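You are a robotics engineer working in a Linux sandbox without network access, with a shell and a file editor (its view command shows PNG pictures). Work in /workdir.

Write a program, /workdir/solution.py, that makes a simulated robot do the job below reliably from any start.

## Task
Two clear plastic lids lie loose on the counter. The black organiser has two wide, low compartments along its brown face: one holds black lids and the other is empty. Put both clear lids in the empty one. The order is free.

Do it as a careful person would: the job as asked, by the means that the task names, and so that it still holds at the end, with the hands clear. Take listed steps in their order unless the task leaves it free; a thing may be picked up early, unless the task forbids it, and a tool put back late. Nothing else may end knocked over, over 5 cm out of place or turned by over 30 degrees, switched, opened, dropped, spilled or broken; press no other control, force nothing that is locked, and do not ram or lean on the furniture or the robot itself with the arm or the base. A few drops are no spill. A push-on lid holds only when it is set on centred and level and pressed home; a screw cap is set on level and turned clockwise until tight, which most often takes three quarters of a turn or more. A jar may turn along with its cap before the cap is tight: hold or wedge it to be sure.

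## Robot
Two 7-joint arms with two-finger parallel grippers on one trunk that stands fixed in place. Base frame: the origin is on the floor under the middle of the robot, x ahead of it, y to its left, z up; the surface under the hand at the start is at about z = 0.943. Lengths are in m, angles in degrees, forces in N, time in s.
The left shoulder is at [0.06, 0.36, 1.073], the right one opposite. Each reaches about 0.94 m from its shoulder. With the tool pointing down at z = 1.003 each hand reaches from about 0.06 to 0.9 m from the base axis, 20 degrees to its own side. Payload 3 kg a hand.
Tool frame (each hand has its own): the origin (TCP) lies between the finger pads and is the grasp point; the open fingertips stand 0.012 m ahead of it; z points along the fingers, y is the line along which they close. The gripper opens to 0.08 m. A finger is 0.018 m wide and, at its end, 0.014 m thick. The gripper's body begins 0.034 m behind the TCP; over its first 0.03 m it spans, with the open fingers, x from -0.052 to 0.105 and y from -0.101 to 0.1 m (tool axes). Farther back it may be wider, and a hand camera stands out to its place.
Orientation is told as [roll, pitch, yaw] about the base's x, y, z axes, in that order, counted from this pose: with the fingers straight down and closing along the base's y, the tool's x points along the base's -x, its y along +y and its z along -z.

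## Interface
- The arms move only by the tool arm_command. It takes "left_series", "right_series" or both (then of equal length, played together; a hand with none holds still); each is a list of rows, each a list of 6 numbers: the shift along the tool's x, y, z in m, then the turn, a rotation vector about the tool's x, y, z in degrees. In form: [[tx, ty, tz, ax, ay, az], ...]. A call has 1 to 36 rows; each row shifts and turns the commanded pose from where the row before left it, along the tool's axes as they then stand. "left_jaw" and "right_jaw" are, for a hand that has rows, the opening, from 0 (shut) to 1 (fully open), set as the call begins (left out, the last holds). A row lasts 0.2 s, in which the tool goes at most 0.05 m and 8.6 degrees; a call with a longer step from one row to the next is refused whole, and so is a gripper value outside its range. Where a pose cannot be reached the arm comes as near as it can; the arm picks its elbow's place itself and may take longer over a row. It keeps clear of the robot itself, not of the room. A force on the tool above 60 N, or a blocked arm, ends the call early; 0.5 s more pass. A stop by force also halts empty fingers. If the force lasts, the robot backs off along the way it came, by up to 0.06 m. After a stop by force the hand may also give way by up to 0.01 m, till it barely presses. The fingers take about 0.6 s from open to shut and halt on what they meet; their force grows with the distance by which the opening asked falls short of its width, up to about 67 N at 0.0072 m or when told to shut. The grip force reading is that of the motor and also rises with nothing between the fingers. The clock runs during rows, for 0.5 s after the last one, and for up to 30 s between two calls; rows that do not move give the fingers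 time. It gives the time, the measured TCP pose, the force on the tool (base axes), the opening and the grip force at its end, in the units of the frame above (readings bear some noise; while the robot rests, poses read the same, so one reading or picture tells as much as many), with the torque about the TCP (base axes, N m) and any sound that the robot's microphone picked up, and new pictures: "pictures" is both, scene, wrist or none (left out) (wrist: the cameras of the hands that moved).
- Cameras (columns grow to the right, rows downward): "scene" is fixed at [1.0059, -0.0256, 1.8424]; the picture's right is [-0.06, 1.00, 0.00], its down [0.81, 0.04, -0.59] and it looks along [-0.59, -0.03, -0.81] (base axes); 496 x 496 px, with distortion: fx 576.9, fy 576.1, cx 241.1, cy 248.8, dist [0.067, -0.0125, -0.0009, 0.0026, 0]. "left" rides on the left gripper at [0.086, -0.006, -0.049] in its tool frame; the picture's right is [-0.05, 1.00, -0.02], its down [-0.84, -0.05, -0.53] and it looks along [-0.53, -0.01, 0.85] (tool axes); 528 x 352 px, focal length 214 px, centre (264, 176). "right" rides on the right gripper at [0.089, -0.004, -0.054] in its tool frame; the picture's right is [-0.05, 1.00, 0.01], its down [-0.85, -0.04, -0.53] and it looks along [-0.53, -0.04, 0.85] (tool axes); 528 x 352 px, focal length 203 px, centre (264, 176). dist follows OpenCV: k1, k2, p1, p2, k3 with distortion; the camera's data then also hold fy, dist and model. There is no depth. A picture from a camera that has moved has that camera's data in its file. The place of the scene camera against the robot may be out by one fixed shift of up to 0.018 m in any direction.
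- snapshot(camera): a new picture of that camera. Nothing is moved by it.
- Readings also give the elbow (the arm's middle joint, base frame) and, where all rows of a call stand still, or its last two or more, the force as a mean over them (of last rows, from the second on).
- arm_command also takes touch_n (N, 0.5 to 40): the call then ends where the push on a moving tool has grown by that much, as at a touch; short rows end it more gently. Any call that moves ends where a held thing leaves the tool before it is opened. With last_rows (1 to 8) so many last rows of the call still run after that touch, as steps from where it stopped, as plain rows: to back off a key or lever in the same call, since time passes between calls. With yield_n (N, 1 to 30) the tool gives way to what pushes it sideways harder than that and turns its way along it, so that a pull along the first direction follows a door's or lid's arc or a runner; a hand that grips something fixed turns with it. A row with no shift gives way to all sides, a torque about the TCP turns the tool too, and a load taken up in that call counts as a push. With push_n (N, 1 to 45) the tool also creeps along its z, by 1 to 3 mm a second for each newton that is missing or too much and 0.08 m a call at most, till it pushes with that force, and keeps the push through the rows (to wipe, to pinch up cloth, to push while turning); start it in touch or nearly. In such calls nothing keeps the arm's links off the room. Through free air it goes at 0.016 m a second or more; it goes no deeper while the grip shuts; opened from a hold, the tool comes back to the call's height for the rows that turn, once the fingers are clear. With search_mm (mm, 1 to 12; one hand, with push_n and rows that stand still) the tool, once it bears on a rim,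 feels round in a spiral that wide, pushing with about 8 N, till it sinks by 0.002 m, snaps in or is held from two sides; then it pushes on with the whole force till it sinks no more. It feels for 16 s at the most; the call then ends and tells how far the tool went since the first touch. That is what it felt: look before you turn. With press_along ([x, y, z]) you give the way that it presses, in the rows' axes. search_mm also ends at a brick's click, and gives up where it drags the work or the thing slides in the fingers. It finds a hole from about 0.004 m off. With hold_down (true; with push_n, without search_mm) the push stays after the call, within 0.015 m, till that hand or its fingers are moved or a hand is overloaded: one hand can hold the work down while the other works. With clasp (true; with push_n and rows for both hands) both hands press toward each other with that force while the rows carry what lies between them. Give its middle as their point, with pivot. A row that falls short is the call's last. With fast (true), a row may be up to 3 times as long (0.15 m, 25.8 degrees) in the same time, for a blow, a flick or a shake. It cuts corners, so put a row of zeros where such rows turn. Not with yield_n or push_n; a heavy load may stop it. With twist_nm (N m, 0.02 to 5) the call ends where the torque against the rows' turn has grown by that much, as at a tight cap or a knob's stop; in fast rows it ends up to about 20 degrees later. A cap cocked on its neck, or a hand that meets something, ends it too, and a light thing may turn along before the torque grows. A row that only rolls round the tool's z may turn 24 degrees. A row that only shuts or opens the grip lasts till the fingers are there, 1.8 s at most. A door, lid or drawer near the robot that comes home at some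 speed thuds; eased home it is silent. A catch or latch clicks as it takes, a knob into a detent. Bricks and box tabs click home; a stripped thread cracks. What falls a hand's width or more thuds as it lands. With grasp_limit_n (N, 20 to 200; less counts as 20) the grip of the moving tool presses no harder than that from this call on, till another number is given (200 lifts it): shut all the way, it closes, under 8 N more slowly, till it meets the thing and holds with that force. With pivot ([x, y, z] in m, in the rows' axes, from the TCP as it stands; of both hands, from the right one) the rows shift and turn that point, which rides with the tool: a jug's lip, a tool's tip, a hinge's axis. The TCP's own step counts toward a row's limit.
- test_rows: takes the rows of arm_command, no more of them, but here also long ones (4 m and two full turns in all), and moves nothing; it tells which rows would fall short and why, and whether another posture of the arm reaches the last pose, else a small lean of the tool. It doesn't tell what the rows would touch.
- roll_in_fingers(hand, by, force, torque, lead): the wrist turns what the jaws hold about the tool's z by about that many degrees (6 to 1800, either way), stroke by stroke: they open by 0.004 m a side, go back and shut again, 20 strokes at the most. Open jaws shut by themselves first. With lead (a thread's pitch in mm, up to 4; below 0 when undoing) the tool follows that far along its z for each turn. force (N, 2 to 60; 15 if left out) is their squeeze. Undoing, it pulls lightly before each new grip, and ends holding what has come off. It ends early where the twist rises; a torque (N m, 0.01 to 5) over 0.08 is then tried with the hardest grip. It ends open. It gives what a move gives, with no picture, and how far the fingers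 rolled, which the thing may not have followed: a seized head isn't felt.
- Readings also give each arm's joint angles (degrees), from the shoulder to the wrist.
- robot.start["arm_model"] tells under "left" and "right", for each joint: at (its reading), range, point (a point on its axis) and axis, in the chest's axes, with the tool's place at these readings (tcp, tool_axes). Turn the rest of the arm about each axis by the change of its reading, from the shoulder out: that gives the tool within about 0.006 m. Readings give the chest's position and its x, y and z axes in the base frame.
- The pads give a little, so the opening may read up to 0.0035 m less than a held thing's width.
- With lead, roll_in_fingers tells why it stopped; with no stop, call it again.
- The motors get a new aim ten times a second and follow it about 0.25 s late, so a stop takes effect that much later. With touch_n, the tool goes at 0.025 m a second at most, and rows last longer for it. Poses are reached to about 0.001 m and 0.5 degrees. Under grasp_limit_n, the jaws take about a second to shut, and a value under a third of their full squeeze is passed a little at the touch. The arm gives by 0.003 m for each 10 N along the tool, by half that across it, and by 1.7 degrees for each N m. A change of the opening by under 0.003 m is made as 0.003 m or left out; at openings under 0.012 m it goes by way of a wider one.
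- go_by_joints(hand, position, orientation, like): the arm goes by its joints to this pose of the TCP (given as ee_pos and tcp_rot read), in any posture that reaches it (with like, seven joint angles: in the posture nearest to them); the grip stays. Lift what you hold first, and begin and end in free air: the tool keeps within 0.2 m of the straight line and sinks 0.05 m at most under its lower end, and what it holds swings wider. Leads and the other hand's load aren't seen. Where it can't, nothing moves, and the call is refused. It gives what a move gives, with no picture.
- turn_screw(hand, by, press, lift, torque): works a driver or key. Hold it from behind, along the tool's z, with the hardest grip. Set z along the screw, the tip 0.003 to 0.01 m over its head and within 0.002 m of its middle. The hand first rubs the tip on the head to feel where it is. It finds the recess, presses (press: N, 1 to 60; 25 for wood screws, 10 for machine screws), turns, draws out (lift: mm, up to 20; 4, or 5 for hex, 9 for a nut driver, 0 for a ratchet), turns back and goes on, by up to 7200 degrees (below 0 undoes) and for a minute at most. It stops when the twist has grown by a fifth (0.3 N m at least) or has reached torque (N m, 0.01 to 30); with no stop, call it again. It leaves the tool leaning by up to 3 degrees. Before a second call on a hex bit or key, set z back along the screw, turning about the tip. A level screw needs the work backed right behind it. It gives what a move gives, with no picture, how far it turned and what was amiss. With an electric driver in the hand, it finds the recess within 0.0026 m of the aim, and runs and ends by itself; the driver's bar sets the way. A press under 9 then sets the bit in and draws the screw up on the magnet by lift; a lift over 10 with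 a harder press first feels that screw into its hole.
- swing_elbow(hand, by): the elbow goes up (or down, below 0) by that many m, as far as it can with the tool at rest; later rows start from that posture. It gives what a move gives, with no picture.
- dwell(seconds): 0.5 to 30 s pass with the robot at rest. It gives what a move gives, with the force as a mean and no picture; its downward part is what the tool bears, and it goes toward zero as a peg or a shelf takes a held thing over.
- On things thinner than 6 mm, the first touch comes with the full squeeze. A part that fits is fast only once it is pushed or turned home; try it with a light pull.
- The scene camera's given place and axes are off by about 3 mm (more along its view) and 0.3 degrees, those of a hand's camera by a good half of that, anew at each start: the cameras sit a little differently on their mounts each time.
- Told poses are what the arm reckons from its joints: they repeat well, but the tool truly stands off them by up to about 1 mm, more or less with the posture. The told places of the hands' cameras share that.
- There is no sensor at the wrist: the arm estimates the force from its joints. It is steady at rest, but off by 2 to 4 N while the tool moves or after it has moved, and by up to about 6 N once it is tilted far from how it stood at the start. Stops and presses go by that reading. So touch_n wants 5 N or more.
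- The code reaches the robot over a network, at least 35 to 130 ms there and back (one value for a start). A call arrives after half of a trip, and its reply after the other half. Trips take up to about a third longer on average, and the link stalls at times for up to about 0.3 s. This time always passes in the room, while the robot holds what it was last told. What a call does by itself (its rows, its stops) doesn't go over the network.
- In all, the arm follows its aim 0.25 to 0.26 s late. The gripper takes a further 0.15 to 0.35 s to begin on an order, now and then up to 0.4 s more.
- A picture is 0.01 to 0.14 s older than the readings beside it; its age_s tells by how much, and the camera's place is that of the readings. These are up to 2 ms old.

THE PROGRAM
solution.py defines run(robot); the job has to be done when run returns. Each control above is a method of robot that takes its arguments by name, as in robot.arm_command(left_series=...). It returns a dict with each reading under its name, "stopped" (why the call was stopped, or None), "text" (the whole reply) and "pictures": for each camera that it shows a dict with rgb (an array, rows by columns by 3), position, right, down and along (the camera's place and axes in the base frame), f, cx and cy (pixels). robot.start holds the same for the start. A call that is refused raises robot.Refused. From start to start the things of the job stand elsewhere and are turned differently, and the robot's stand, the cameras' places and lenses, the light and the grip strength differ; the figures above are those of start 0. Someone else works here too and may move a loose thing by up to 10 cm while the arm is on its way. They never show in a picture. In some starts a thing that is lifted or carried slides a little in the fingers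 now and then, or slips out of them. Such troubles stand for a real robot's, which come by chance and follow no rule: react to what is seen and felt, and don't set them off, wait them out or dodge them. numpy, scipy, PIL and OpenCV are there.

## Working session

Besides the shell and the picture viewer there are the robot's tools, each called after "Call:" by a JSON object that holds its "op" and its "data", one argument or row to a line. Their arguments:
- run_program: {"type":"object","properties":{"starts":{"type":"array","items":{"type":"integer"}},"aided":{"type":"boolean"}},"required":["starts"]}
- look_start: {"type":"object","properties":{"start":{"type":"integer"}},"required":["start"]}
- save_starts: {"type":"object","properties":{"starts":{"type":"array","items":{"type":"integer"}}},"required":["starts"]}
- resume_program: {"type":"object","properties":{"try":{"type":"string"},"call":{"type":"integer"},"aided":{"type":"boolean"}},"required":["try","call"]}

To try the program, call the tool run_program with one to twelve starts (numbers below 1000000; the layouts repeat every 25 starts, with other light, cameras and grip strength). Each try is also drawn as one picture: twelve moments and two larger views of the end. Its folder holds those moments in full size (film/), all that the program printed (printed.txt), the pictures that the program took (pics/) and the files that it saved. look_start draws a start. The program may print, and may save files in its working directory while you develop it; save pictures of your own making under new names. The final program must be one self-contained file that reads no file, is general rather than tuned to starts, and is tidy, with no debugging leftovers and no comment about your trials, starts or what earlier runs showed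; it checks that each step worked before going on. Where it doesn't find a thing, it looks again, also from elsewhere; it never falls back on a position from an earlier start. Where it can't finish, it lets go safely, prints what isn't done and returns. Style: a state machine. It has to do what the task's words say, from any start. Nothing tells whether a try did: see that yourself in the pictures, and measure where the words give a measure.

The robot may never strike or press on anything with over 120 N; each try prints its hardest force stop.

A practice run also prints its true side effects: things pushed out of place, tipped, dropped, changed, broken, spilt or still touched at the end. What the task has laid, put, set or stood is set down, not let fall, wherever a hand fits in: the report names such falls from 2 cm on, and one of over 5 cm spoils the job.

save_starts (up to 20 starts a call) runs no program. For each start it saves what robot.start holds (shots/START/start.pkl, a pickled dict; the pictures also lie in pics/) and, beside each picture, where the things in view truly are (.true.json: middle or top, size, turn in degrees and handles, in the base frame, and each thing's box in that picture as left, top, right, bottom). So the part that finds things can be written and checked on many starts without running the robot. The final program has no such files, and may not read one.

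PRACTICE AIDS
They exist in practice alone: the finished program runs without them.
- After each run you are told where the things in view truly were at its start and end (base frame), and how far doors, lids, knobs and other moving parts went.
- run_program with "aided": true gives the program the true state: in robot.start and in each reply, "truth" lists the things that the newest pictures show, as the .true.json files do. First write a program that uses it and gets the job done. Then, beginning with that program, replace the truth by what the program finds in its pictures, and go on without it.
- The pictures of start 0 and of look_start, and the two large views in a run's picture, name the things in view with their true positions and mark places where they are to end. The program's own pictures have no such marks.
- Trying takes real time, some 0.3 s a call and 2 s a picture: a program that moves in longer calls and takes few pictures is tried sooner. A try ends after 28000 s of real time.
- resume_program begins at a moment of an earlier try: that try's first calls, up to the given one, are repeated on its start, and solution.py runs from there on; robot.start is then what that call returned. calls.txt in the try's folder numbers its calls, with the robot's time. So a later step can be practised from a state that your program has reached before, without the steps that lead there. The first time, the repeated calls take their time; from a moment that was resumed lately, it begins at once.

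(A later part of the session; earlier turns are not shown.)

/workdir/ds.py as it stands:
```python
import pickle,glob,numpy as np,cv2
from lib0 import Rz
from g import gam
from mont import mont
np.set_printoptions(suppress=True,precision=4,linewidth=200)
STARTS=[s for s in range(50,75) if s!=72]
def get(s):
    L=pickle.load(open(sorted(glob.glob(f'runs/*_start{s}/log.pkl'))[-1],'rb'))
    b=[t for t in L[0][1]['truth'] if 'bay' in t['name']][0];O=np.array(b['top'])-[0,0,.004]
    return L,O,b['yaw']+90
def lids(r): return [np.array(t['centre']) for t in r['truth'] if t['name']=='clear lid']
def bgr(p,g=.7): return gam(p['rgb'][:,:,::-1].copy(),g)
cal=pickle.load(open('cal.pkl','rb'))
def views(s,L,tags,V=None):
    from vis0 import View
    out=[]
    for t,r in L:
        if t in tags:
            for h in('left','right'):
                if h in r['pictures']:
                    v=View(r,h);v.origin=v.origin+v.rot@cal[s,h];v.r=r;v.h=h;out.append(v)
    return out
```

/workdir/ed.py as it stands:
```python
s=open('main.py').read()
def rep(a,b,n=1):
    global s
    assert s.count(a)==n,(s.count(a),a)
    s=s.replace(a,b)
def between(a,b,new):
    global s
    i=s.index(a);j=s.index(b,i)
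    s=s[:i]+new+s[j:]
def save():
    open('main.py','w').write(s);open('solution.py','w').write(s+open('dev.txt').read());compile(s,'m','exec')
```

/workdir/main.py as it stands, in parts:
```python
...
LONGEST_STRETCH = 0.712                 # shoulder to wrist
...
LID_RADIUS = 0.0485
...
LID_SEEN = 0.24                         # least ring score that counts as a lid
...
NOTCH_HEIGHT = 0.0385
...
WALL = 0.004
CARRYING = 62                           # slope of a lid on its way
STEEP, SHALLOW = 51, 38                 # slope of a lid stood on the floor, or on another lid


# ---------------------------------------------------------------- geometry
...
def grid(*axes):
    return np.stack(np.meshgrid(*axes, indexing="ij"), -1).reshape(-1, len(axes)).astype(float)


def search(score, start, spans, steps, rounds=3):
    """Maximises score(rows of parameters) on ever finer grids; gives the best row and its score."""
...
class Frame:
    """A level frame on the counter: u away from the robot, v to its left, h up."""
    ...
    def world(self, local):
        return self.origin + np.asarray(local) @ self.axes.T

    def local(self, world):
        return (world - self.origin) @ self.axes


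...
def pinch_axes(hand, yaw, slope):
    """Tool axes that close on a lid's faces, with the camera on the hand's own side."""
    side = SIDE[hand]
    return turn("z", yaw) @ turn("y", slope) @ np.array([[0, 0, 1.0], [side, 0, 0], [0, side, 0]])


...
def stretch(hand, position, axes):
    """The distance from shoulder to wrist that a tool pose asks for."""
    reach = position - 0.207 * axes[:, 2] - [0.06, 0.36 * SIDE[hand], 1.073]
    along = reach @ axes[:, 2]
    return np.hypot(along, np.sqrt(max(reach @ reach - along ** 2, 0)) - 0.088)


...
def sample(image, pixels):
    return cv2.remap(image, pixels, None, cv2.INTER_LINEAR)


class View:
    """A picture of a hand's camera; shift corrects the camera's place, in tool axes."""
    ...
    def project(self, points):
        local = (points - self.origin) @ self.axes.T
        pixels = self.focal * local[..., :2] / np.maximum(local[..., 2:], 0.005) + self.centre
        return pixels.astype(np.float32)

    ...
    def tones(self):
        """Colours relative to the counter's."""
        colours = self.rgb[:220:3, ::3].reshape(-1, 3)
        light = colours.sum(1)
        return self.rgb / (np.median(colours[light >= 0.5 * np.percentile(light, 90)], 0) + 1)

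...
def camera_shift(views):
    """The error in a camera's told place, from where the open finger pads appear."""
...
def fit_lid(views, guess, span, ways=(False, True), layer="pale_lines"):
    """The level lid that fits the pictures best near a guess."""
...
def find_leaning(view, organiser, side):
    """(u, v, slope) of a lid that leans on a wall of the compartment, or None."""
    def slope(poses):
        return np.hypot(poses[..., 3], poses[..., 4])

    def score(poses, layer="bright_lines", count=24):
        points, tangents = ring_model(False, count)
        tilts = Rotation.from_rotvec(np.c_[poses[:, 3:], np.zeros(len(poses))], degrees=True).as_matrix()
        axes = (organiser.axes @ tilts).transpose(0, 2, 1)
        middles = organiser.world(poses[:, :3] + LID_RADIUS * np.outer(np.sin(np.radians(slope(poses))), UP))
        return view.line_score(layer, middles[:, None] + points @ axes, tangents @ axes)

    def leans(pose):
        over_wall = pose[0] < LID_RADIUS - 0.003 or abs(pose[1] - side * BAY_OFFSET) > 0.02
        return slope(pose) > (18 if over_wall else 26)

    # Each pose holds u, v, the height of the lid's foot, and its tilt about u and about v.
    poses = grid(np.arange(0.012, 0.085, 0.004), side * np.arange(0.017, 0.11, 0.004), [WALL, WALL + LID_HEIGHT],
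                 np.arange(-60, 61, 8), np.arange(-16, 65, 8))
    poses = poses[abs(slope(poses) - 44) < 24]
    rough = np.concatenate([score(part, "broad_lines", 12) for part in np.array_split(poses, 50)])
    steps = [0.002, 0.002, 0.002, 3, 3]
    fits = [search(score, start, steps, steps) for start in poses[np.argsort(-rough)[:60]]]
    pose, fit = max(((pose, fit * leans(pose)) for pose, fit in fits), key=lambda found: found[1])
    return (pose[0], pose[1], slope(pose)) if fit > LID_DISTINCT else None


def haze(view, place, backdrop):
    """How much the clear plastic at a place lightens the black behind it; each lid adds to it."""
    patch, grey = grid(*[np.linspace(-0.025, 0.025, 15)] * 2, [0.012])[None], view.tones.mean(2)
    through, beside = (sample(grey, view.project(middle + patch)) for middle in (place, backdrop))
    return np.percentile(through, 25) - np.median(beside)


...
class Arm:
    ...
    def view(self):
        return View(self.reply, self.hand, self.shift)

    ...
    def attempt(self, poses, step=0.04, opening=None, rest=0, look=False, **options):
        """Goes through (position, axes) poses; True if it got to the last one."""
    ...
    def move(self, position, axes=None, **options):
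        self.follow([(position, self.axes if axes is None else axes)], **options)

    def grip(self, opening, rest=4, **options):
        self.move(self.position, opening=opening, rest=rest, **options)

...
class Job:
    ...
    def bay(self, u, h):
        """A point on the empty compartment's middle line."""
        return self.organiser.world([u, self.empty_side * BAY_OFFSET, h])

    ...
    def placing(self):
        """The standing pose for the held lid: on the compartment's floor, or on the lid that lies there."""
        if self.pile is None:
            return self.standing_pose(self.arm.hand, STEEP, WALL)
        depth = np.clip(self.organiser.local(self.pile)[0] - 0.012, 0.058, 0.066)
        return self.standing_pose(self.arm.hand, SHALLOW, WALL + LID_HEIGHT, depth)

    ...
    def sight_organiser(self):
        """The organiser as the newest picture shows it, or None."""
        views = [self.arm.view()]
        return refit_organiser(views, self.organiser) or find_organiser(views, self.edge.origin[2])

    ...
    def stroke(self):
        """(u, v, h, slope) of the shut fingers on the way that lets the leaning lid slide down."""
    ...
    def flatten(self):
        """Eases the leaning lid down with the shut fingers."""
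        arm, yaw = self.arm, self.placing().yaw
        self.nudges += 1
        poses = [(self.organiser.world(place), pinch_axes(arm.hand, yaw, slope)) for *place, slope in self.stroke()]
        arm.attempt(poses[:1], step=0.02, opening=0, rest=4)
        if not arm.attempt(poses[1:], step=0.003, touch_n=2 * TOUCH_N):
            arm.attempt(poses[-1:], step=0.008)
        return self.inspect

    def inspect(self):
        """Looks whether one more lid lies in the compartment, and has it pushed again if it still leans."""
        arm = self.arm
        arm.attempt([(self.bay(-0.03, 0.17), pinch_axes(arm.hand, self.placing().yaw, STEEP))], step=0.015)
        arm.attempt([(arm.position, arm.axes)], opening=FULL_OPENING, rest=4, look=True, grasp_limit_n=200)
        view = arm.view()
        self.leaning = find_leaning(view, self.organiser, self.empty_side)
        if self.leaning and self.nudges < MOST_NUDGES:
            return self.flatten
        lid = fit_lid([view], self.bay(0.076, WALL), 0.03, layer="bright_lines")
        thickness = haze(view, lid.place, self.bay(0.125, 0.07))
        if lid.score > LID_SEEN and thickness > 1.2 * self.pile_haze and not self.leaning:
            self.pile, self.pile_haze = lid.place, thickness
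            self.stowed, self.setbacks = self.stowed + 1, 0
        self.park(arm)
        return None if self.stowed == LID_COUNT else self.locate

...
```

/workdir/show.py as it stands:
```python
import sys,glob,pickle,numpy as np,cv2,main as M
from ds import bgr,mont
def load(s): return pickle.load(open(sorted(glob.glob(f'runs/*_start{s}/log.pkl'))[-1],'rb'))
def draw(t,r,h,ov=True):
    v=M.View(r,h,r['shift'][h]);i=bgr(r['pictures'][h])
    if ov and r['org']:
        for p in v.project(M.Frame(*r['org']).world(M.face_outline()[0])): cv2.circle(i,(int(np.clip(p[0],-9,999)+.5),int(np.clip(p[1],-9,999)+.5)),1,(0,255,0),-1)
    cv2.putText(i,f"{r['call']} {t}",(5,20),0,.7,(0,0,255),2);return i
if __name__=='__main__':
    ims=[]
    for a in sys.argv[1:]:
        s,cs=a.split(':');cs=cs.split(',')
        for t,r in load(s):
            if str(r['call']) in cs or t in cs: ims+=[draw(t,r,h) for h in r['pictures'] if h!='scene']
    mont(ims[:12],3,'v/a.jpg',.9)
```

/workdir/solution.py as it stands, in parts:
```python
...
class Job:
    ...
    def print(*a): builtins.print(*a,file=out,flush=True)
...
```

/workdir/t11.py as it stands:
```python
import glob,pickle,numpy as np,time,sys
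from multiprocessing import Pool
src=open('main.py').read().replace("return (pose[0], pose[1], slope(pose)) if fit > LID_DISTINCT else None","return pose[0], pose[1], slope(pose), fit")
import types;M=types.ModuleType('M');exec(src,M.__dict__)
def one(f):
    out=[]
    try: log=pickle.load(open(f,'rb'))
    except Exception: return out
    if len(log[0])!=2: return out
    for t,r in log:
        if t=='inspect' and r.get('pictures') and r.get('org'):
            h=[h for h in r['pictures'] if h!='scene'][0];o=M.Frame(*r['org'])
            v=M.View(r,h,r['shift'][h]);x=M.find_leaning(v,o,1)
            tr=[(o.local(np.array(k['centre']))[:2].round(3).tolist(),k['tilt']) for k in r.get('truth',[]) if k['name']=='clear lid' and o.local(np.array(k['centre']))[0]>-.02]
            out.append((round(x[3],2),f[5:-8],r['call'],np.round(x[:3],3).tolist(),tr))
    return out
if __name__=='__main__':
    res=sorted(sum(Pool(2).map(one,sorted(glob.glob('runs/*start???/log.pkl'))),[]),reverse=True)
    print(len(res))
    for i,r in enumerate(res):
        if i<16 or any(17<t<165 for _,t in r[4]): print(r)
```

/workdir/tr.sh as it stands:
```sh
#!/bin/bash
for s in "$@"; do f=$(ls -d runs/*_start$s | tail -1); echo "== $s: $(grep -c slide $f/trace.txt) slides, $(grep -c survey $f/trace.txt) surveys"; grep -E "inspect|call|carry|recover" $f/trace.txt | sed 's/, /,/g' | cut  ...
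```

```bash
cd /workdir && cat > e.py <<'EOF'
from ed import *
between("    def leans(pose):","    # Each pose holds",'''    def settle(pose):
        """Follows a promising fit until it improves no more."""
        steps, before = [0.002, 0.002, 0.002, 3, 3], LID_SEEN
        while True:
            pose, fit = search(score, pose, steps, steps)
            if fit < before + 0.02:
                return pose, fit
            before = fit

    def leans(pose):
        top = pose[2] + 2 * LID_RADIUS * np.sin(np.radians(slope(pose)))
        return slope(pose) > 17 and top > NOTCH_HEIGHT - 0.003

''')
rep("""    steps = [0.002, 0.002, 0.002, 3, 3]
    fits = [search(score, start, steps, steps) for start in poses[np.argsort(-rough)[:60]]]
""","""    fits = map(settle, poses[np.argsort(-rough)[:40]])
""")
save()
EOF
python3 e.py; cat main.py exp_head.txt > solution.py; cat >> solution.py <<'EOF'
def run(robot):
    f=Frame([.939,-.054,.948],-20)
    job,arm,tell=setup(robot,'right',(f.world([-.072,-.067,-.004]),-20))
    arm.grip(.08,look=True);arm.shift=camera_shift([arm.view()]);job.organiser=job.sight_organiser();print(arm.shift,job.organiser.origin,job.organiser.yaw)
    job.pile=job.bay(.06,.004);job.park=lambda a:None;job.stowed=1
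    st=job.inspect
    while st in(job.inspect,job.flatten):
        n=st.__name__;st=st()
        if n=='inspect': tell(job.leaning and np.round(job.leaning,3))
EOF
```

```text
(no output)
```

Call:
{"op": "resume_program", "data": {
  "try": "runs/032_start318",
  "call": 112,
  "aided": true
}}

```text
start 318: the program ran to its end; ended at 288 s after 3 calls; force stops 0; side effects: none; picture: runs/034_start318/film.png
truly, at the start (base frame, m): clear lid middle [0.629, -0.226, 0.954], turned -59.0 degrees; organiser front left bay top [0.94, -0.054, 0.948], turned -110.0 degrees; clear lid middle [0.778, -0.036, 0.954], turned 53.0 degrees
truly, at the end (base frame, m): clear lid middle [0.934, -0.052, 0.958], turned -80.0 degrees; organiser front left bay top [0.939, -0.054, 0.948], turned -110.0 degrees; clear lid middle [0.92, -0.043, 0.985], turned 37.0 degrees; black lid middle [0.879, -0.185, 1.037], turned -133.0 degrees; black lid middle [0.879, -0.185, 1.029], turned 81.0 degrees; black lid middle [0.879, -0.185, 1.021], turned -20.0 degrees; black lid middle [0.879, -0.184, 1.013], turned 126.0 degrees; black lid middle [0.88, -0.184, 1.005], turned -43.0 degrees; black lid middle [0.88, -0.184, 0.997], turned -9.0 degrees; black lid middle [0.88, -0.184, 0.989], turned 70.0 degrees; black lid middle [0.88, -0.184, 0.981], turned -99.0 degrees; black lid middle [0.88, -0.183, 0.973], turned -155.0 degrees; black lid middle [0.88, -0.183, 0.965], turned -31.0 degrees; black lid middle [0.88, -0.183, 0.957], turned -132.0 degrees; paper cup middle [1.045, -0.132, 1.115], turned 153.0 degrees; paper cup middle [1.045, -0.132, 1.105], turned 175.0 degrees
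[-0.0007 -0.0003  0.0021] [ 0.8473 -0.0893  0.944 ] -20.1875
None [-30.  67. 170.] 0.0802 [([68, 65, 14], 0), ([52, 69, 41], 10)]
```

```bash
cd /workdir && tail -9 solution.py > tail.txt && cat > e.py <<'EOF'
from ed import *
between("    def leans(pose):","    # Each pose holds",'''    def leans(poses):
        """Whether the rim reaches up to the notch, higher than that of a lid that lies on another."""
        return poses[..., 2] + 2 * LID_RADIUS * np.sin(np.radians(slope(poses))) > NOTCH_HEIGHT - 0.003

''')
rep("poses[abs(slope(poses) - 44) < 24]","poses[leans(poses) & (slope(poses) < 68)]")
save()
EOF
python3 e.py; head -2 tail.txt; cat main.py exp_head.txt tail.txt > solution.py; sed -n '/^def find_leaning/,/^def haze/p' main.py
```

```text
def run(robot):
    f=Frame([.939,-.054,.948],-20)
def find_leaning(view, organiser, side):
    """(u, v, slope) of a lid that leans on a wall of the compartment, or None."""
    def slope(poses):
        return np.hypot(poses[..., 3], poses[..., 4])

    def score(poses, layer="bright_lines", count=24):
        points, tangents = ring_model(False, count)
        tilts = Rotation.from_rotvec(np.c_[poses[:, 3:], np.zeros(len(poses))], degrees=True).as_matrix()
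        axes = (organiser.axes @ tilts).transpose(0, 2, 1)
        middles = organiser.world(poses[:, :3] + LID_RADIUS * np.outer(np.sin(np.radians(slope(poses))), UP))
        return view.line_score(layer, middles[:, None] + points @ axes, tangents @ axes)

    def settle(pose):
        """Follows a promising fit until it improves no more."""
        steps, before = [0.002, 0.002, 0.002, 3, 3], LID_SEEN
        while True:
            pose, fit = search(score, pose, steps, steps)
            if fit < before + 0.02:
                return pose, fit
            before = fit

    def leans(poses):
        """Whether the rim reaches up to the notch, higher than that of a lid that lies on another."""
        return poses[..., 2] + 2 * LID_RADIUS * np.sin(np.radians(slope(poses))) > NOTCH_HEIGHT - 0.003

    # Each pose holds u, v, the height of the lid's foot, and its tilt about u and about v.
    poses = grid(np.arange(0.012, 0.085, 0.004), side * np.arange(0.017, 0.11, 0.004), [WALL, WALL + LID_HEIGHT],
                 np.arange(-60, 61, 8), np.arange(-16, 65, 8))
    poses = poses[leans(poses) & (slope(poses) < 68)]
    rough = np.concatenate([score(part, "broad_lines", 12) for part in np.array_split(poses, 50)])
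    fits = map(settle, poses[np.argsort(-rough)[:40]])
    pose, fit = max(((pose, fit * leans(pose)) for pose, fit in fits), key=lambda found: found[1])
    return (pose[0], pose[1], slope(pose)) if fit > LID_DISTINCT else None


def haze(view, place, backdrop):
```

Call:
{"op": "resume_program", "data": {
  "try": "runs/032_start318",
  "call": 112,
  "aided": true
}}

```text
start 318: the program ran to its end; ended at 338 s after 17 calls; force stops 0; side effects: none; picture: runs/035_start318/film.png
truly, at the start (base frame, m): clear lid middle [0.629, -0.226, 0.954], turned -59.0 degrees; organiser front left bay top [0.94, -0.054, 0.948], turned -110.0 degrees; clear lid middle [0.778, -0.036, 0.954], turned 53.0 degrees
truly, at the end (base frame, m): clear lid middle [0.936, -0.053, 0.958], turned -80.0 degrees; organiser front left bay top [0.94, -0.054, 0.948], turned -110.0 degrees; clear lid middle [0.922, -0.046, 0.967], turned 37.0 degrees; black lid middle [0.879, -0.186, 1.037], turned -133.0 degrees; black lid middle [0.88, -0.185, 1.029], turned 81.0 degrees; black lid middle [0.88, -0.185, 1.021], turned -20.0 degrees; black lid middle [0.88, -0.185, 1.013], turned 126.0 degrees; black lid middle [0.88, -0.184, 1.005], turned -43.0 degrees; black lid middle [0.88, -0.184, 0.997], turned -9.0 degrees; black lid middle [0.88, -0.184, 0.989], turned 70.0 degrees; black lid middle [0.88, -0.184, 0.981], turned -99.0 degrees; black lid middle [0.88, -0.184, 0.973], turned -155.0 degrees; black lid middle [0.88, -0.183, 0.965], turned -31.0 degrees; black lid middle [0.88, -0.183, 0.957], turned -132.0 degrees; paper cup middle [1.046, -0.132, 1.115], turned 153.0 degrees; paper cup middle [1.046, -0.132, 1.105], turned 175.0 degrees
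[-0.0007 -0.0003  0.0021] [ 0.8473 -0.0893  0.944 ] -20.1875
[0.05  0.07  9.513] [-30.  67. 170.] 0.0802 [([68, 65, 14], 0), ([52, 69, 41], 10)]
[0.05  0.069 9.304] [-30.  67. 170.] 0.0802 [([70, 64, 14], 0), ([53, 68, 41], 10)]
None [-30.  67. 170.] 0.0798 [([71, 65, 14], 0), ([55, 66, 23], 12)]
```

```bash
cd /workdir && time OMP_NUM_THREADS=1 OPENBLAS_NUM_THREADS=1 python3 t11.py
```

```text
99
(np.float64(0.83), '017_start127', 89, [0.04, 0.022, 59.725], [([0.043, 0.033], 60), ([0.084, 0.056], 0)])
(np.float64(0.8), '017_start128', 88, [0.062, 0.03, 35.777], [([0.075, 0.062], 0), ([0.059, 0.037], 36)])
(np.float64(0.76), '015_start110', 48, [0.048, 0.067, 21.001], [([0.051, 0.067], 22)])
(np.float64(0.42), '027_start214', 101, [0.052, 0.048, 5.46], [([0.078, 0.063], 0), ([0.062, 0.066], 12)])
(np.float64(0.41), '016_start124', 91, [0.046, 0.081, 9.956], [([0.066, 0.069], 9), ([0.057, 0.069], 0)])
(np.float64(0.4), '026_start206', 90, [0.074, 0.082, 19.231], [([0.09, 0.065], 0), ([0.051, 0.067], 14)])
(np.float64(0.39), '030_start240', 112, [0.046, 0.068, 20.427], [([0.052, 0.072], 13), ([0.071, 0.059], 0)])
(np.float64(0.39), '026_start219', 87, [0.058, 0.057, 23.465], [([0.088, 0.062], 0), ([0.058, 0.066], 14)])
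(np.float64(0.39), '017_start126', 81, [0.05, 0.075, 15.052], [([0.07, 0.054], 0), ([0.051, 0.069], 13)])
(np.float64(0.39), '016_start109', 49, [0.042, 0.084, 16.159], [([0.054, 0.066], 0)])
(np.float64(0.38), '030_start240', 97, [0.05, 0.078, 18.248], [([0.052, 0.072], 13), ([0.071, 0.059], 0)])
(np.float64(0.38), '030_start231', 91, [0.047, 0.065, 23.033], [([0.067, 0.068], 0), ([0.052, 0.067], 12)])
(np.float64(0.38), '027_start217', 105, [0.068, 0.086, 12.772], [([0.053, 0.068], 13), ([0.098, 0.067], 0)])
(np.float64(0.37), '030_start240', 102, [0.047, 0.075, 14.773], [([0.052, 0.072], 13), ([0.071, 0.059], 0)])
(np.float64(0.37), '027_start209', 86, [0.057, 0.07, 13.613], [([0.086, 0.06], 0), ([0.056, 0.07], 14)])
(np.float64(0.36), '030_start240', 107, [0.046, 0.07, 12.552], [([0.052, 0.072], 13), ([0.071, 0.059], 0)])
real	5m17.689s
user	9m18.463s
sys	0m8.188s
```

```bash
cd /workdir && python3 - <<'EOF'
from show import *
for s in (318,218):
  for t,r in load(s):
    if t in('stand','flatten'):
        o=M.Frame(*r['org']);print(r['call'],t,(o.local(np.array(r['right_ee_pos']))*1e3).round(),r['right_tcp_rot'],r['right_ft_force'],[r[k] for k in r if 'reach' in k])
EOF
cat main.py exp_head.txt > solution.py; head -4 tail.txt >> solution.py; cat >> solution.py <<'EOF'
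    job.pile=job.bay(.06,.004);yaw=job.placing().yaw;print(yaw)
    arm.move(job.bay(-.05,.095),pinch_axes('right',yaw,51),opening=0,rest=4)
    for u,h in ((-.02,.061),(0,.061),(.01,.061),(.018,.061),(.025,.061),(.01,.075),(-.005,.09)):
        A=pinch_axes('right',yaw,51)
        arm.attempt([(job.bay(u,h),A)],step=.003,look=True,touch_n=16);tell(f"{stretch('right',job.bay(u,h),A):.3f} {arm.reply['right_ft_force']}")
EOF
```

```text
44 stand [ -8.  66. 119.] [-38.8, 0.0, 78.7] [-0.6, -5.0, 3.0] []
45 stand [18. 68. 74.] [-38.8, -0.1, 78.6] [0.1, -5.2, 4.5] []
46 stand [17. 68. 74.] [-38.8, 0.1, 78.5] [-0.2, -4.8, 3.0] []
47 stand [-11.  63. 110.] [-39.0, 0.0, 78.6] [-1.4, -4.8, 2.5] []
48 flatten [-26.  67.  98.] [-39.2, 0.0, 78.5] [-1.2, -4.9, 2.6] []
49 flatten [ 4. 67. 80.] [-39.1, 0.0, 78.5] [-1.1, -5.1, 2.0] []
50 flatten [-4. 67. 89.] [-39.2, 0.0, 78.6] [-1.7, -4.7, 2.5] []
84 stand [-15.  66. 129.] [-52.2, 0.1, 69.4] [-2.1, -6.1, 2.9] []
85 stand [10. 66. 84.] [-52.2, 0.1, 69.4] [-1.6, -5.6, 2.6] []
86 stand [10. 66. 85.] [-52.0, 0.2, 69.4] [-1.5, -5.3, 2.6] []
87 stand [-26.  66. 112.] [-52.1, 0.2, 69.9] [-0.2, -6.7, 2.2] []
88 flatten [-50.  67.  96.] [-38.9, -0.1, 70.0] [-0.6, -4.9, 2.9] []
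89 flatten [-13.  65.  63.] [-27.7, -0.3, 69.7] [-0.2, -4.5, 1.4] ['row 27 (row 27: the arm is stretched; short by 0.005 m and 0.0 degrees)']
90 flatten [ 3. 64. 56.] [-32.2, -0.2, 69.6] [-0.6, -4.4, 0.2] ['row 15 (row 15: the arm is stretched; short by 0.003 m and 0.0 degrees)']
91 flatten [ 1. 64. 58.] [-32.2, -0.2, 69.6] [-0.9, -4.3, 1.6] []
92 flatten [-5. 67. 90.] [-39.1, 0.1, 69.7] [-1.6, -4.7, 2.1] []
44 stand [ -7.  66. 119.] [-39.1, 0.1, 78.1] [0.2, -0.2, 1.8] []
45 stand [18. 66. 75.] [-39.2, 0.1, 78.1] [-0.6, -0.2, 1.6] []
46 stand [18. 66. 75.] [-39.1, 0.1, 78.1] [-0.8, -0.2, 1.9] []
47 stand [-10.  63. 109.] [-39.1, 0.1, 78.1] [0.5, -1.2, 0.1] []
48 flatten [-26.  67.  98.] [-38.8, 0.0, 78.1] [0.9, -0.9, 0.8] []
49 flatten [ 4. 67. 81.] [-39.3, 0.1, 78.2] [1.0, -1.2, 0.8] []
50 flatten [-4. 67. 90.] [-39.3, 0.1, 78.2] [-0.9, -1.6, 0.8] []
98 stand [-15.  66. 129.] [-52.1, -0.2, 68.9] [0.0, -1.0, -0.1] []
99 stand [10. 66. 84.] [-52.0, -0.1, 69.3] [0.9, -1.2, 0.3] []
100 stand [10. 67. 85.] [-52.0, -0.2, 69.3] [0.5, -0.6, 0.8] []
101 stand [-26.  67. 112.] [-52.0, -0.2, 69.4] [0.4, -1.4, 1.0] []
102 flatten [-50.  67.  95.] [-38.9, 0.4, 69.0] [-0.3, -1.2, 0.1] []
103 flatten [-17.  65.  62.] [-28.1, -0.2, 69.2] [0.3, -0.8, 2.0] ['row 25 (row 25: the arm is stretched; short by 0.005 m and 0.0 degrees)']
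104 flatten [-3. 65. 55.] [-32.3, -0.3, 69.2] [0.2, -0.3, 1.3] ['row 15 (row 15: the arm is stretched; short by 0.004 m and 0.0 degrees)']
105 flatten [-5. 64. 57.] [-32.3, -0.1, 69.6] [-0.3, 0.1, 1.0] []
106 flatten [-5. 67. 90.] [-39.2, -0.1, 69.1] [-0.3, -0.5, -0.1] []
```

Call:
{"op": "resume_program", "data": {
  "try": "runs/032_start318",
  "call": 112,
  "aided": true
}}

```text
start 318: the program ran to its end; ended at 301 s after 9 calls; force stops 0; side effects: none; picture: runs/036_start318/film.png
truly, at the start (base frame, m): clear lid middle [0.629, -0.226, 0.954], turned -59.0 degrees; organiser front left bay top [0.94, -0.054, 0.948], turned -110.0 degrees; clear lid middle [0.778, -0.036, 0.954], turned 53.0 degrees
truly, at the end (base frame, m): clear lid middle [0.936, -0.052, 0.958], turned -80.0 degrees; organiser front left bay top [0.94, -0.054, 0.948], turned -110.0 degrees; clear lid middle [0.923, -0.043, 0.967], turned 37.0 degrees; black lid middle [0.879, -0.184, 1.021], turned -20.0 degrees; black lid middle [0.879, -0.185, 1.029], turned 81.0 degrees; black lid middle [0.88, -0.184, 1.013], turned 126.0 degrees; black lid middle [0.879, -0.185, 1.037], turned -133.0 degrees; black lid middle [0.88, -0.184, 1.005], turned -43.0 degrees; black lid middle [0.88, -0.184, 0.997], turned -9.0 degrees; black lid middle [0.88, -0.183, 0.989], turned 70.0 degrees; black lid middle [0.88, -0.183, 0.981], turned -99.0 degrees; black cup organiser middle [0.974, -0.137, 1.027], turned -110.0 degrees; paper cup middle [1.046, -0.132, 1.096], turned -162.0 degrees; paper cup middle [1.046, -0.132, 1.105], turned 175.0 degrees; paper cup middle [1.046, -0.132, 1.115], turned 153.0 degrees; paper cup middle [1.009, -0.231, 1.096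], turned -118.0 degrees
[-0.0007 -0.0003  0.0021] [ 0.8473 -0.0893  0.944 ] -20.1875
-20.1875
0.695 [-1.4, -6.2, 2.9] [-20.  67.  61.] 0.0 [([68, 65, 14], 0), ([52, 69, 41], 10)]
0.708 [-1.5, -5.0, 1.8] [-0. 67. 61.] 0.0 [([68, 65, 14], 0), ([52, 69, 41], 10)]
0.715 [-1.4, -5.8, 1.7] [10. 67. 61.] 0.0 [([69, 65, 13], 0), ([53, 69, 40], 10)]
0.720 [-2.1, -5.4, 0.9] [18. 67. 61.] 0.0 [([70, 66, 14], 0), ([55, 70, 23], 12)]
0.725 [-2.6, -5.3, 1.8] [19. 65. 61.] 0.0 [([70, 66, 14], 0), ([55, 70, 23], 12)]
0.716 [-1.5, -5.3, 1.5] [10. 67. 75.] 0.0 [([70, 66, 14], 0), ([55, 70, 23], 12)]
0.708 [-0.4, -5.1, 1.4] [-5. 67. 90.] 0.0 [([70, 66, 14], 0), ([55, 70, 23], 12)]
```

```bash
cd /workdir && cat > e.py <<'EOF'
from ed import *
between("        arm, yaw = self.arm, self.placing().yaw\n        self.nudges","        arm.attempt(poses[:1]",'''        arm, yaw, poses = self.arm, self.placing().yaw, []
        self.nudges += 1
        for *place, slope in self.stroke():
            position = self.organiser.world(place)
            while slope > FLATTEST and stretch(arm.hand, position, pinch_axes(arm.hand, yaw, slope)) > LONGEST_STRETCH:
                slope -= 1
            poses.append((position, pinch_axes(arm.hand, yaw, slope)))
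''')
rep("""or on another lid
""","""or on another lid
FLATTEST = 44                           # slope at which a nudging hand still clears the counter
""")
rep("leans on a wall of the compartment, or None","rests on a wall of the compartment, or None")
save()
EOF
python3 e.py; awk 'length>120' main.py
```

```text
(no output)
```

Call:
{"op": "run_program", "data": {
  "starts": [343,368,393,349,374,326,336,331],
  "aided": true
}}

```text
start 343: the program ran to its end; ended at 290 s after 109 calls; force stops 0; side effects: none; picture: runs/037_start343/film.png
truly, at the start (base frame, m): clear lid middle [0.629, -0.226, 0.954], turned -59.0 degrees; organiser front left bay top [0.94, -0.054, 0.948], turned -110.0 degrees; clear lid middle [0.778, -0.036, 0.954], turned 53.0 degrees
truly, at the end (base frame, m): clear lid middle [0.951, -0.055, 0.958], turned -78.0 degrees; organiser front left bay top [0.939, -0.054, 0.948], turned -110.0 degrees; clear lid middle [0.921, -0.044, 0.969], turned 36.0 degrees; clear plastic cup middle [0.6, -0.589, 0.997], turned -75.0 degrees; clear plastic cup middle [0.472, -0.718, 0.997], turned 2.0 degrees
truly, parts that move: top counter chest drawer slides from 0 (shut) to 475 (open) mm: 0 at the start, 0 to 0 on the way, 0 at the end; second counter chest drawer slides from 0 (shut) to 475 (open) mm: 0 at the start, 0 to 0 on the way, 0 at the end
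Done: both clear lids lie in the compartment that was empty.

start 368: the program ran to its end; ended at 285 s after 108 calls; force stops 0; side effects: none; picture: runs/037_start368/film.png
truly, at the start (base frame, m): clear lid middle [0.629, -0.226, 0.954], turned -59.0 degrees; organiser front left bay top [0.94, -0.054, 0.948], turned -110.0 degrees; clear lid middle [0.778, -0.036, 0.954], turned 53.0 degrees
truly, at the end (base frame, m): clear lid middle [0.945, -0.056, 0.958], turned -76.0 degrees; clear lid middle [0.923, -0.046, 0.968], turned 43.0 degrees; clear plastic cup middle [0.6, -0.589, 0.997], turned -75.0 degrees; clear plastic cup middle [0.472, -0.718, 0.997], turned 2.0 degrees
truly, parts that move: top counter chest drawer slides from 0 (shut) to 475 (open) mm: 0 at the start, 0 to 0 on the way, 0 at the end; second counter chest drawer slides from 0 (shut) to 475 (open) mm: 0 at the start, 0 to 0 on the way, 0 at the end
Done: both clear lids lie in the compartment that was empty.

start 393: the program ran to its end; ended at 284 s after 109 calls; force stops 0; side effects: none; picture: runs/037_start393/film.png
truly, at the start (base frame, m): clear lid middle [0.629, -0.226, 0.954], turned -59.0 degrees; organiser front left bay top [0.94, -0.054, 0.948], turned -110.0 degrees; clear lid middle [0.778, -0.036, 0.954], turned 53.0 degrees
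truly, at the end (base frame, m): clear lid middle [0.928, -0.041, 0.958], turned -80.0 degrees; organiser front left bay top [0.94, -0.054, 0.948], turned -110.0 degrees; clear lid middle [0.93, -0.044, 0.965], turned 34.0 degrees; clear plastic cup middle [0.6, -0.589, 0.997], turned -75.0 degrees; clear plastic cup middle [0.472, -0.718, 0.997], turned 2.0 degrees
truly, parts that move: top counter chest drawer slides from 0 (shut) to 475 (open) mm: 0 at the start, 0 to 0 on the way, 0 at the end; second counter chest drawer slides from 0 (shut) to 475 (open) mm: 0 at the start, 0 to 0 on the way, 0 at the end
Done: both clear lids lie in the compartment that was empty.

start 349: the program ran to its end; ended at 284 s after 105 calls; force stops 0; side effects: none; picture: runs/037_start349/film.png
truly, at the start (base frame, m): clear lid middle [0.763, 0.194, 0.951], turned 124.0 degrees; organiser front left bay top [0.935, 0.151, 0.945], turned -99.0 degrees; clear lid middle [0.663, 0.339, 0.951], turned 86.0 degrees
truly, at the end (base frame, m): clear lid middle [0.913, 0.159, 0.966], turned 116.0 degrees; organiser front left bay top [0.935, 0.151, 0.945], turned -99.0 degrees; clear lid middle [0.961, 0.158, 0.955], turned 102.0 degrees; clear plastic cup middle [0.549, -0.489, 0.994], turned -25.0 degrees
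truly, parts that move: top counter chest drawer slides from 0 (shut) to 475 (open) mm: 0 at the start, 0 to 0 on the way, 0 at the end; second counter chest drawer slides from 0 (shut) to 475 (open) mm: 0 at the start, 0 to 0 on the way, 0 at the end
Not done: 1 of 2 clear lids not seen lying in the compartment.

start 374: the program ran to its end; ended at 264 s after 96 calls; force stops 0; side effects: none; picture: runs/037_start374/film.png
truly, at the start (base frame, m): clear lid middle [0.763, 0.194, 0.951], turned 124.0 degrees; organiser front left bay top [0.935, 0.151, 0.945], turned -99.0 degrees; clear lid middle [0.663, 0.339, 0.951], turned 86.0 degrees
truly, at the end (base frame, m): clear lid middle [0.913, 0.155, 0.966], turned 115.0 degrees; organiser front left bay top [0.935, 0.151, 0.945], turned -99.0 degrees; clear lid middle [0.933, 0.15, 0.955], turned 71.0 degrees; clear plastic cup middle [0.549, -0.489, 0.994], turned -25.0 degrees; clear plastic cup middle [0.663, -0.448, 0.994], turned -35.0 degrees
truly, parts that move: top counter chest drawer slides from 0 (shut) to 475 (open) mm: 0 at the start, 0 to 0 on the way, 0 at the end; second counter chest drawer slides from 0 (shut) to 475 (open) mm: 0 at the start, 0 to 0 on the way, 0 at the end
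Done: both clear lids lie in the compartment that was empty.

start 326: the program ran to its end; ended at 247 s after 95 calls; force stops 0; side effects: none; picture: runs/037_start326/film.png
truly, at the start (base frame, m): clear lid middle [0.488, -0.219, 0.955], turned -150.0 degrees; organiser front left bay top [0.904, -0.014, 0.949], turned -88.0 degrees; clear lid middle [0.555, -0.068, 0.955], turned -176.0 degrees
truly, at the end (base frame, m): clear lid middle [0.883, -0.015, 0.97], turned -143.0 degrees; organiser front left bay top [0.904, -0.014, 0.949], turned -88.0 degrees; clear lid middle [0.905, -0.018, 0.959], turned -159.0 degrees; clear plastic cup middle [0.455, -0.691, 0.998], turned -21.0 degrees; paper cup middle [0.644, 0.48, 0.992], turned -47.0 degrees; clear plastic cup middle [0.612, -0.596, 0.998], turned -132.0 degrees
truly, parts that move: top counter chest drawer slides from 0 (shut) to 475 (open) mm: 0 at the start, 0 to 0 on the way, 0 at the end; second counter chest drawer slides from 0 (shut) to 475 (open) mm: 0 at the start, 0 to 0 on the way, 0 at the end
Done: both clear lids lie in the compartment that was empty.

start 336: the program ran to its end; ended at 252 s after 91 calls; force stops 0; side effects: none; picture: runs/037_start336/film.png
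truly, at the start (base frame, m): clear lid middle [0.568, 0.02, 0.944], turned -82.0 degrees; organiser front left bay top [0.908, 0.043, 0.939], turned -115.0 degrees; clear lid middle [0.767, 0.191, 0.944], turned -58.0 degrees; paper cup middle [0.719, 0.52, 0.981], turned -117.0 degrees
truly, at the end (base frame, m): clear lid middle [0.93, 0.039, 0.948], turned -97.0 degrees; organiser front left bay top [0.908, 0.043, 0.939], turned -115.0 degrees; clear lid middle [0.891, 0.056, 0.959], turned -76.0 degrees; clear plastic cup middle [0.522, -0.582, 0.988], turned -152.0 degrees; clear plastic cup middle [0.449, -0.696, 0.988], turned -33.0 degrees
truly, parts that move: top counter chest drawer slides from 0 (shut) to 475 (open) mm: 0 at the start, 0 to 0 on the way, 0 at the end; second counter chest drawer slides from 0 (shut) to 475 (open) mm: 0 at the start, 0 to 0 on the way, 0 at the end
Done: both clear lids lie in the compartment that was empty.

start 331: the program ran to its end; ended at 270 s after 99 calls; force stops 0; side effects: none; picture: runs/037_start331/film.png
truly, at the start (base frame, m): clear lid middle [0.553, -0.22, 0.95], turned 52.0 degrees; organiser front left bay top [0.873, 0.114, 0.944], turned -105.0 degrees; clear lid middle [0.562, 0.147, 0.95], turned 83.0 degrees
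truly, at the end (base frame, m): clear lid middle [0.857, 0.122, 0.962], turned 23.0 degrees; organiser front left bay top [0.873, 0.114, 0.944], turned -105.0 degrees; clear lid middle [0.865, 0.118, 0.954], turned 68.0 degrees; clear plastic cup middle [0.503, -0.547, 0.993], turned 17.0 degrees; clear plastic cup middle [0.669, -0.424, 0.993], turned -105.0 degrees; paper cup middle [0.677, 0.584, 0.986], turned -76.0 degrees
truly, parts that move: top counter chest drawer slides from 0 (shut) to 475 (open) mm: 0 at the start, 0 to 0 on the way, 0 at the end; second counter chest drawer slides from 0 (shut) to 475 (open) mm: 0 at the start, 0 to 0 on the way, 0 at the end
Done: both clear lids lie in the compartment that was empty.
```

```bash
cd /workdir && bash tr.sh 343 368 393 349 374 326 336 331 | grep -v carry | sed -E 's/(haze -?[0-9.]{4})[0-9]*/\1/'
```

```text
== 343: 6 slides, 1 surveys
50 inspect r  [([0.056,0.069,0.014],0),([-0.085,0.025,0.01],0)]  fit 0.81[-19  10] haze 0.49
105 inspect r  [([0.086,0.068,0.014],0),([0.054,0.068,0.025],14)]  fit 0.68[ 8 -2] haze 0.80
== 368: 6 slides, 1 surveys
50 inspect r  [([0.053,0.068,0.013],0),([-0.086,0.025,0.009],0)]  fit 0.77[-21   9] haze 0.44
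104 inspect r  [([0.077,0.065,0.013],0),([0.053,0.066,0.023],13)]  fit 0.62[ 1 -2] haze 0.71
== 393: 6 slides, 1 surveys
50 inspect r  [([0.054,0.071,0.013],0),([-0.086,0.024,0.009],0)]  fit 0.83[-19  14] haze 0.37
105 inspect r  [([0.056,0.071,0.013],0),([0.059,0.068,0.02],4)]  fit 0.59[-17  13] haze 0.62
== 349: 5 slides, 4 surveys
48 inspect l  [([-0.104,0.083,0.009],0),([0.06,0.071,0.013],0)]  fit 0.85[-17   5] haze 0.52
92 inspect l  [([0.049,0.071,0.024],13),([0.097,0.077,0.013],0)]  fit 0.65[22  6] haze 0.59
== 374: 5 slides, 1 surveys
48 inspect l  [([-0.104,0.082,0.009],0),([0.054,0.063,0.013],0)]  fit 0.80[-23  -1] haze 0.58
92 inspect l  [([0.051,0.067,0.024],13),([0.071,0.065,0.013],0)]  fit 0.59[-5 -2] haze 0.89
== 326: 4 slides, 1 surveys
52 inspect l  [([-0.352,-0.121,0.009],0),([0.057,0.063,0.013],0)]  fit 0.83[-18  -6] haze 0.52
91 inspect l  [([0.052,0.065,0.024],13),([0.074,0.061,0.013],0)]  fit 0.61[-2 -6] haze 0.82
== 336: 4 slides, 1 surveys
45 inspect l  [([0.059,0.069,0.013],0),([-0.117,0.141,0.009],0)]  fit 0.83[-16   7] haze 0.41
87 inspect l  [([0.094,0.072,0.013],0),([0.052,0.071,0.024],13)]  fit 0.66[17 -5] haze 0.65
== 331: 5 slides, 1 surveys
56 inspect l  [([-0.057,-0.322,0.009],0),([0.052,0.068,0.013],0)]  fit 0.79[-24   7] haze 0.46
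95 inspect l  [([0.055,0.071,0.021],10),([0.063,0.069,0.013],0)]  fit 0.49[-13   3] haze 0.73
```

```bash
cd /workdir && cat > t12.py <<'EOF'
import glob,pickle,numpy as np,main as M
from multiprocessing import Pool
def one(f):
    out=[]
    try: log=pickle.load(open(f,'rb'))
    except Exception: return None
    if len(log[0])!=2: return None
    for t,r in log:
        if t=='inspect' and r.get('pictures') and r.get('org'):
            h=[h for h in r['pictures'] if h!='scene'][0];o=M.Frame(*r['org'])
            v=M.View(r,h,r['shift'][h]);bay=lambda u,z:o.world([u,.067,z])
            lid=M.fit_lid([v],bay(.076,.004),.03,layer='bright_lines');bk=bay(.125,.07)
            a=M.haze(v,lid.place,bk);b=M.haze(v,(lid.place+bay(.056,.004))/2,bk)
            c=max(M.haze(v,lid.place+s*(bay(.05,.004)-lid.place),bk) for s in (0,.25,.5,.75))
            g=v.tones.mean(2);P=o.world(M.grid(np.linspace(.02,.14,40),np.linspace(.015,.12,36),[.015]))[None]
            vals=M.sample(g,v.project(P));d=np.percentile(vals,70)-np.percentile(vals,5)
            out.append([a,b,c,d])
    return (f[5:-8],np.array(out[-1])/out[0]) if len(out)>1 else None
if __name__=='__main__':
    res=[r for r in Pool(2).map(one,sorted(glob.glob('runs/*start???/log.pkl'))) if r]
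    R=np.array([r[1] for r in res]);np.set_printoptions(precision=2)
    print(len(R));print(np.sort(R,0)[:8].T,np.median(R,0));print([res[i][0] for i in R.argmin(0)])
EOF
time OMP_NUM_THREADS=1 OPENBLAS_NUM_THREADS=1 python3 t12.py
```

```text
53
[[0.99 1.14 1.32 1.33 1.35 1.38 1.38 1.38]
 [1.01 1.23 1.31 1.36 1.37 1.38 1.4  1.42]
 [1.01 1.32 1.34 1.35 1.37 1.39 1.39 1.45]
 [1.11 1.3  1.37 1.41 1.41 1.41 1.42 1.43]] [1.6  1.61 1.61 1.61]
['017_start127', '017_start127', '017_start127', '017_start127']
real	0m35.475s
user	0m55.888s
sys	0m9.342s
```

```bash
cd /workdir && cat > e.py <<'EOF'
from ed import *
rep("""        thickness = haze(view, lid.place, self.bay(0.125, 0.07))
""","""        overlaps = np.linspace(lid.place, self.bay(0.05, WALL), 4, endpoint=False)
        thickness = max(haze(view, place, self.bay(0.125, 0.07)) for place in overlaps)
""")
save()
EOF
python3 e.py && cp main.py solution.py && cp main.py m5.py && awk 'length>120' solution.py; diff m4.py m5.py
```

```text
45a46
> FLATTEST = 44                           # slope at which a nudging hand still clears the counter
410c411
<     """(u, v, slope) of a lid that leans on a wall of the compartment, or None."""
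---
>     """(u, v, slope) of a lid that rests on a wall of the compartment, or None."""
421,423c422,433
<     def leans(pose):
<         over_wall = pose[0] < LID_RADIUS - 0.003 or abs(pose[1] - side * BAY_OFFSET) > 0.02
<         return slope(pose) > (18 if over_wall else 26)
---
>     def settle(pose):
>         """Follows a promising fit until it improves no more."""
>         steps, before = [0.002, 0.002, 0.002, 3, 3], LID_SEEN
>         while True:
>             pose, fit = search(score, pose, steps, steps)
>             if fit < before + 0.02:
>                 return pose, fit
>             before = fit
> 
>     def leans(poses):
>         """Whether the rim reaches up to the notch, higher than that of a lid that lies on another."""
>         return poses[..., 2] + 2 * LID_RADIUS * np.sin(np.radians(slope(poses))) > NOTCH_HEIGHT - 0.003
428c438
<     poses = poses[abs(slope(poses) - 44) < 24]
---
>     poses = poses[leans(poses) & (slope(poses) < 68)]
430,431c440
<     steps = [0.002, 0.002, 0.002, 3, 3]
<     fits = [search(score, start, steps, steps) for start in poses[np.argsort(-rough)[:60]]]
---
>     fits = map(settle, poses[np.argsort(-rough)[:40]])
1106c1115
<         arm, yaw = self.arm, self.placing().yaw
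---
>         arm, yaw, poses = self.arm, self.placing().yaw, []
1108c1117,1121
<         poses = [(self.organiser.world(place), pinch_axes(arm.hand, yaw, slope)) for *place, slope in self.stroke()]
---
>         for *place, slope in self.stroke():
>             position = self.organiser.world(place)
>             while slope > FLATTEST and stretch(arm.hand, position, pinch_axes(arm.hand, yaw, slope)) > LONGEST_STRETCH:
>                 slope -= 1
>             poses.append((position, pinch_axes(arm.hand, yaw, slope)))
1124c1137,1138
<         thickness = haze(view, lid.place, self.bay(0.125, 0.07))
---
>         overlaps = np.linspace(lid.place, self.bay(0.05, WALL), 4, endpoint=False)
>         thickness = max(haze(view, place, self.bay(0.125, 0.07)) for place in overlaps)
```

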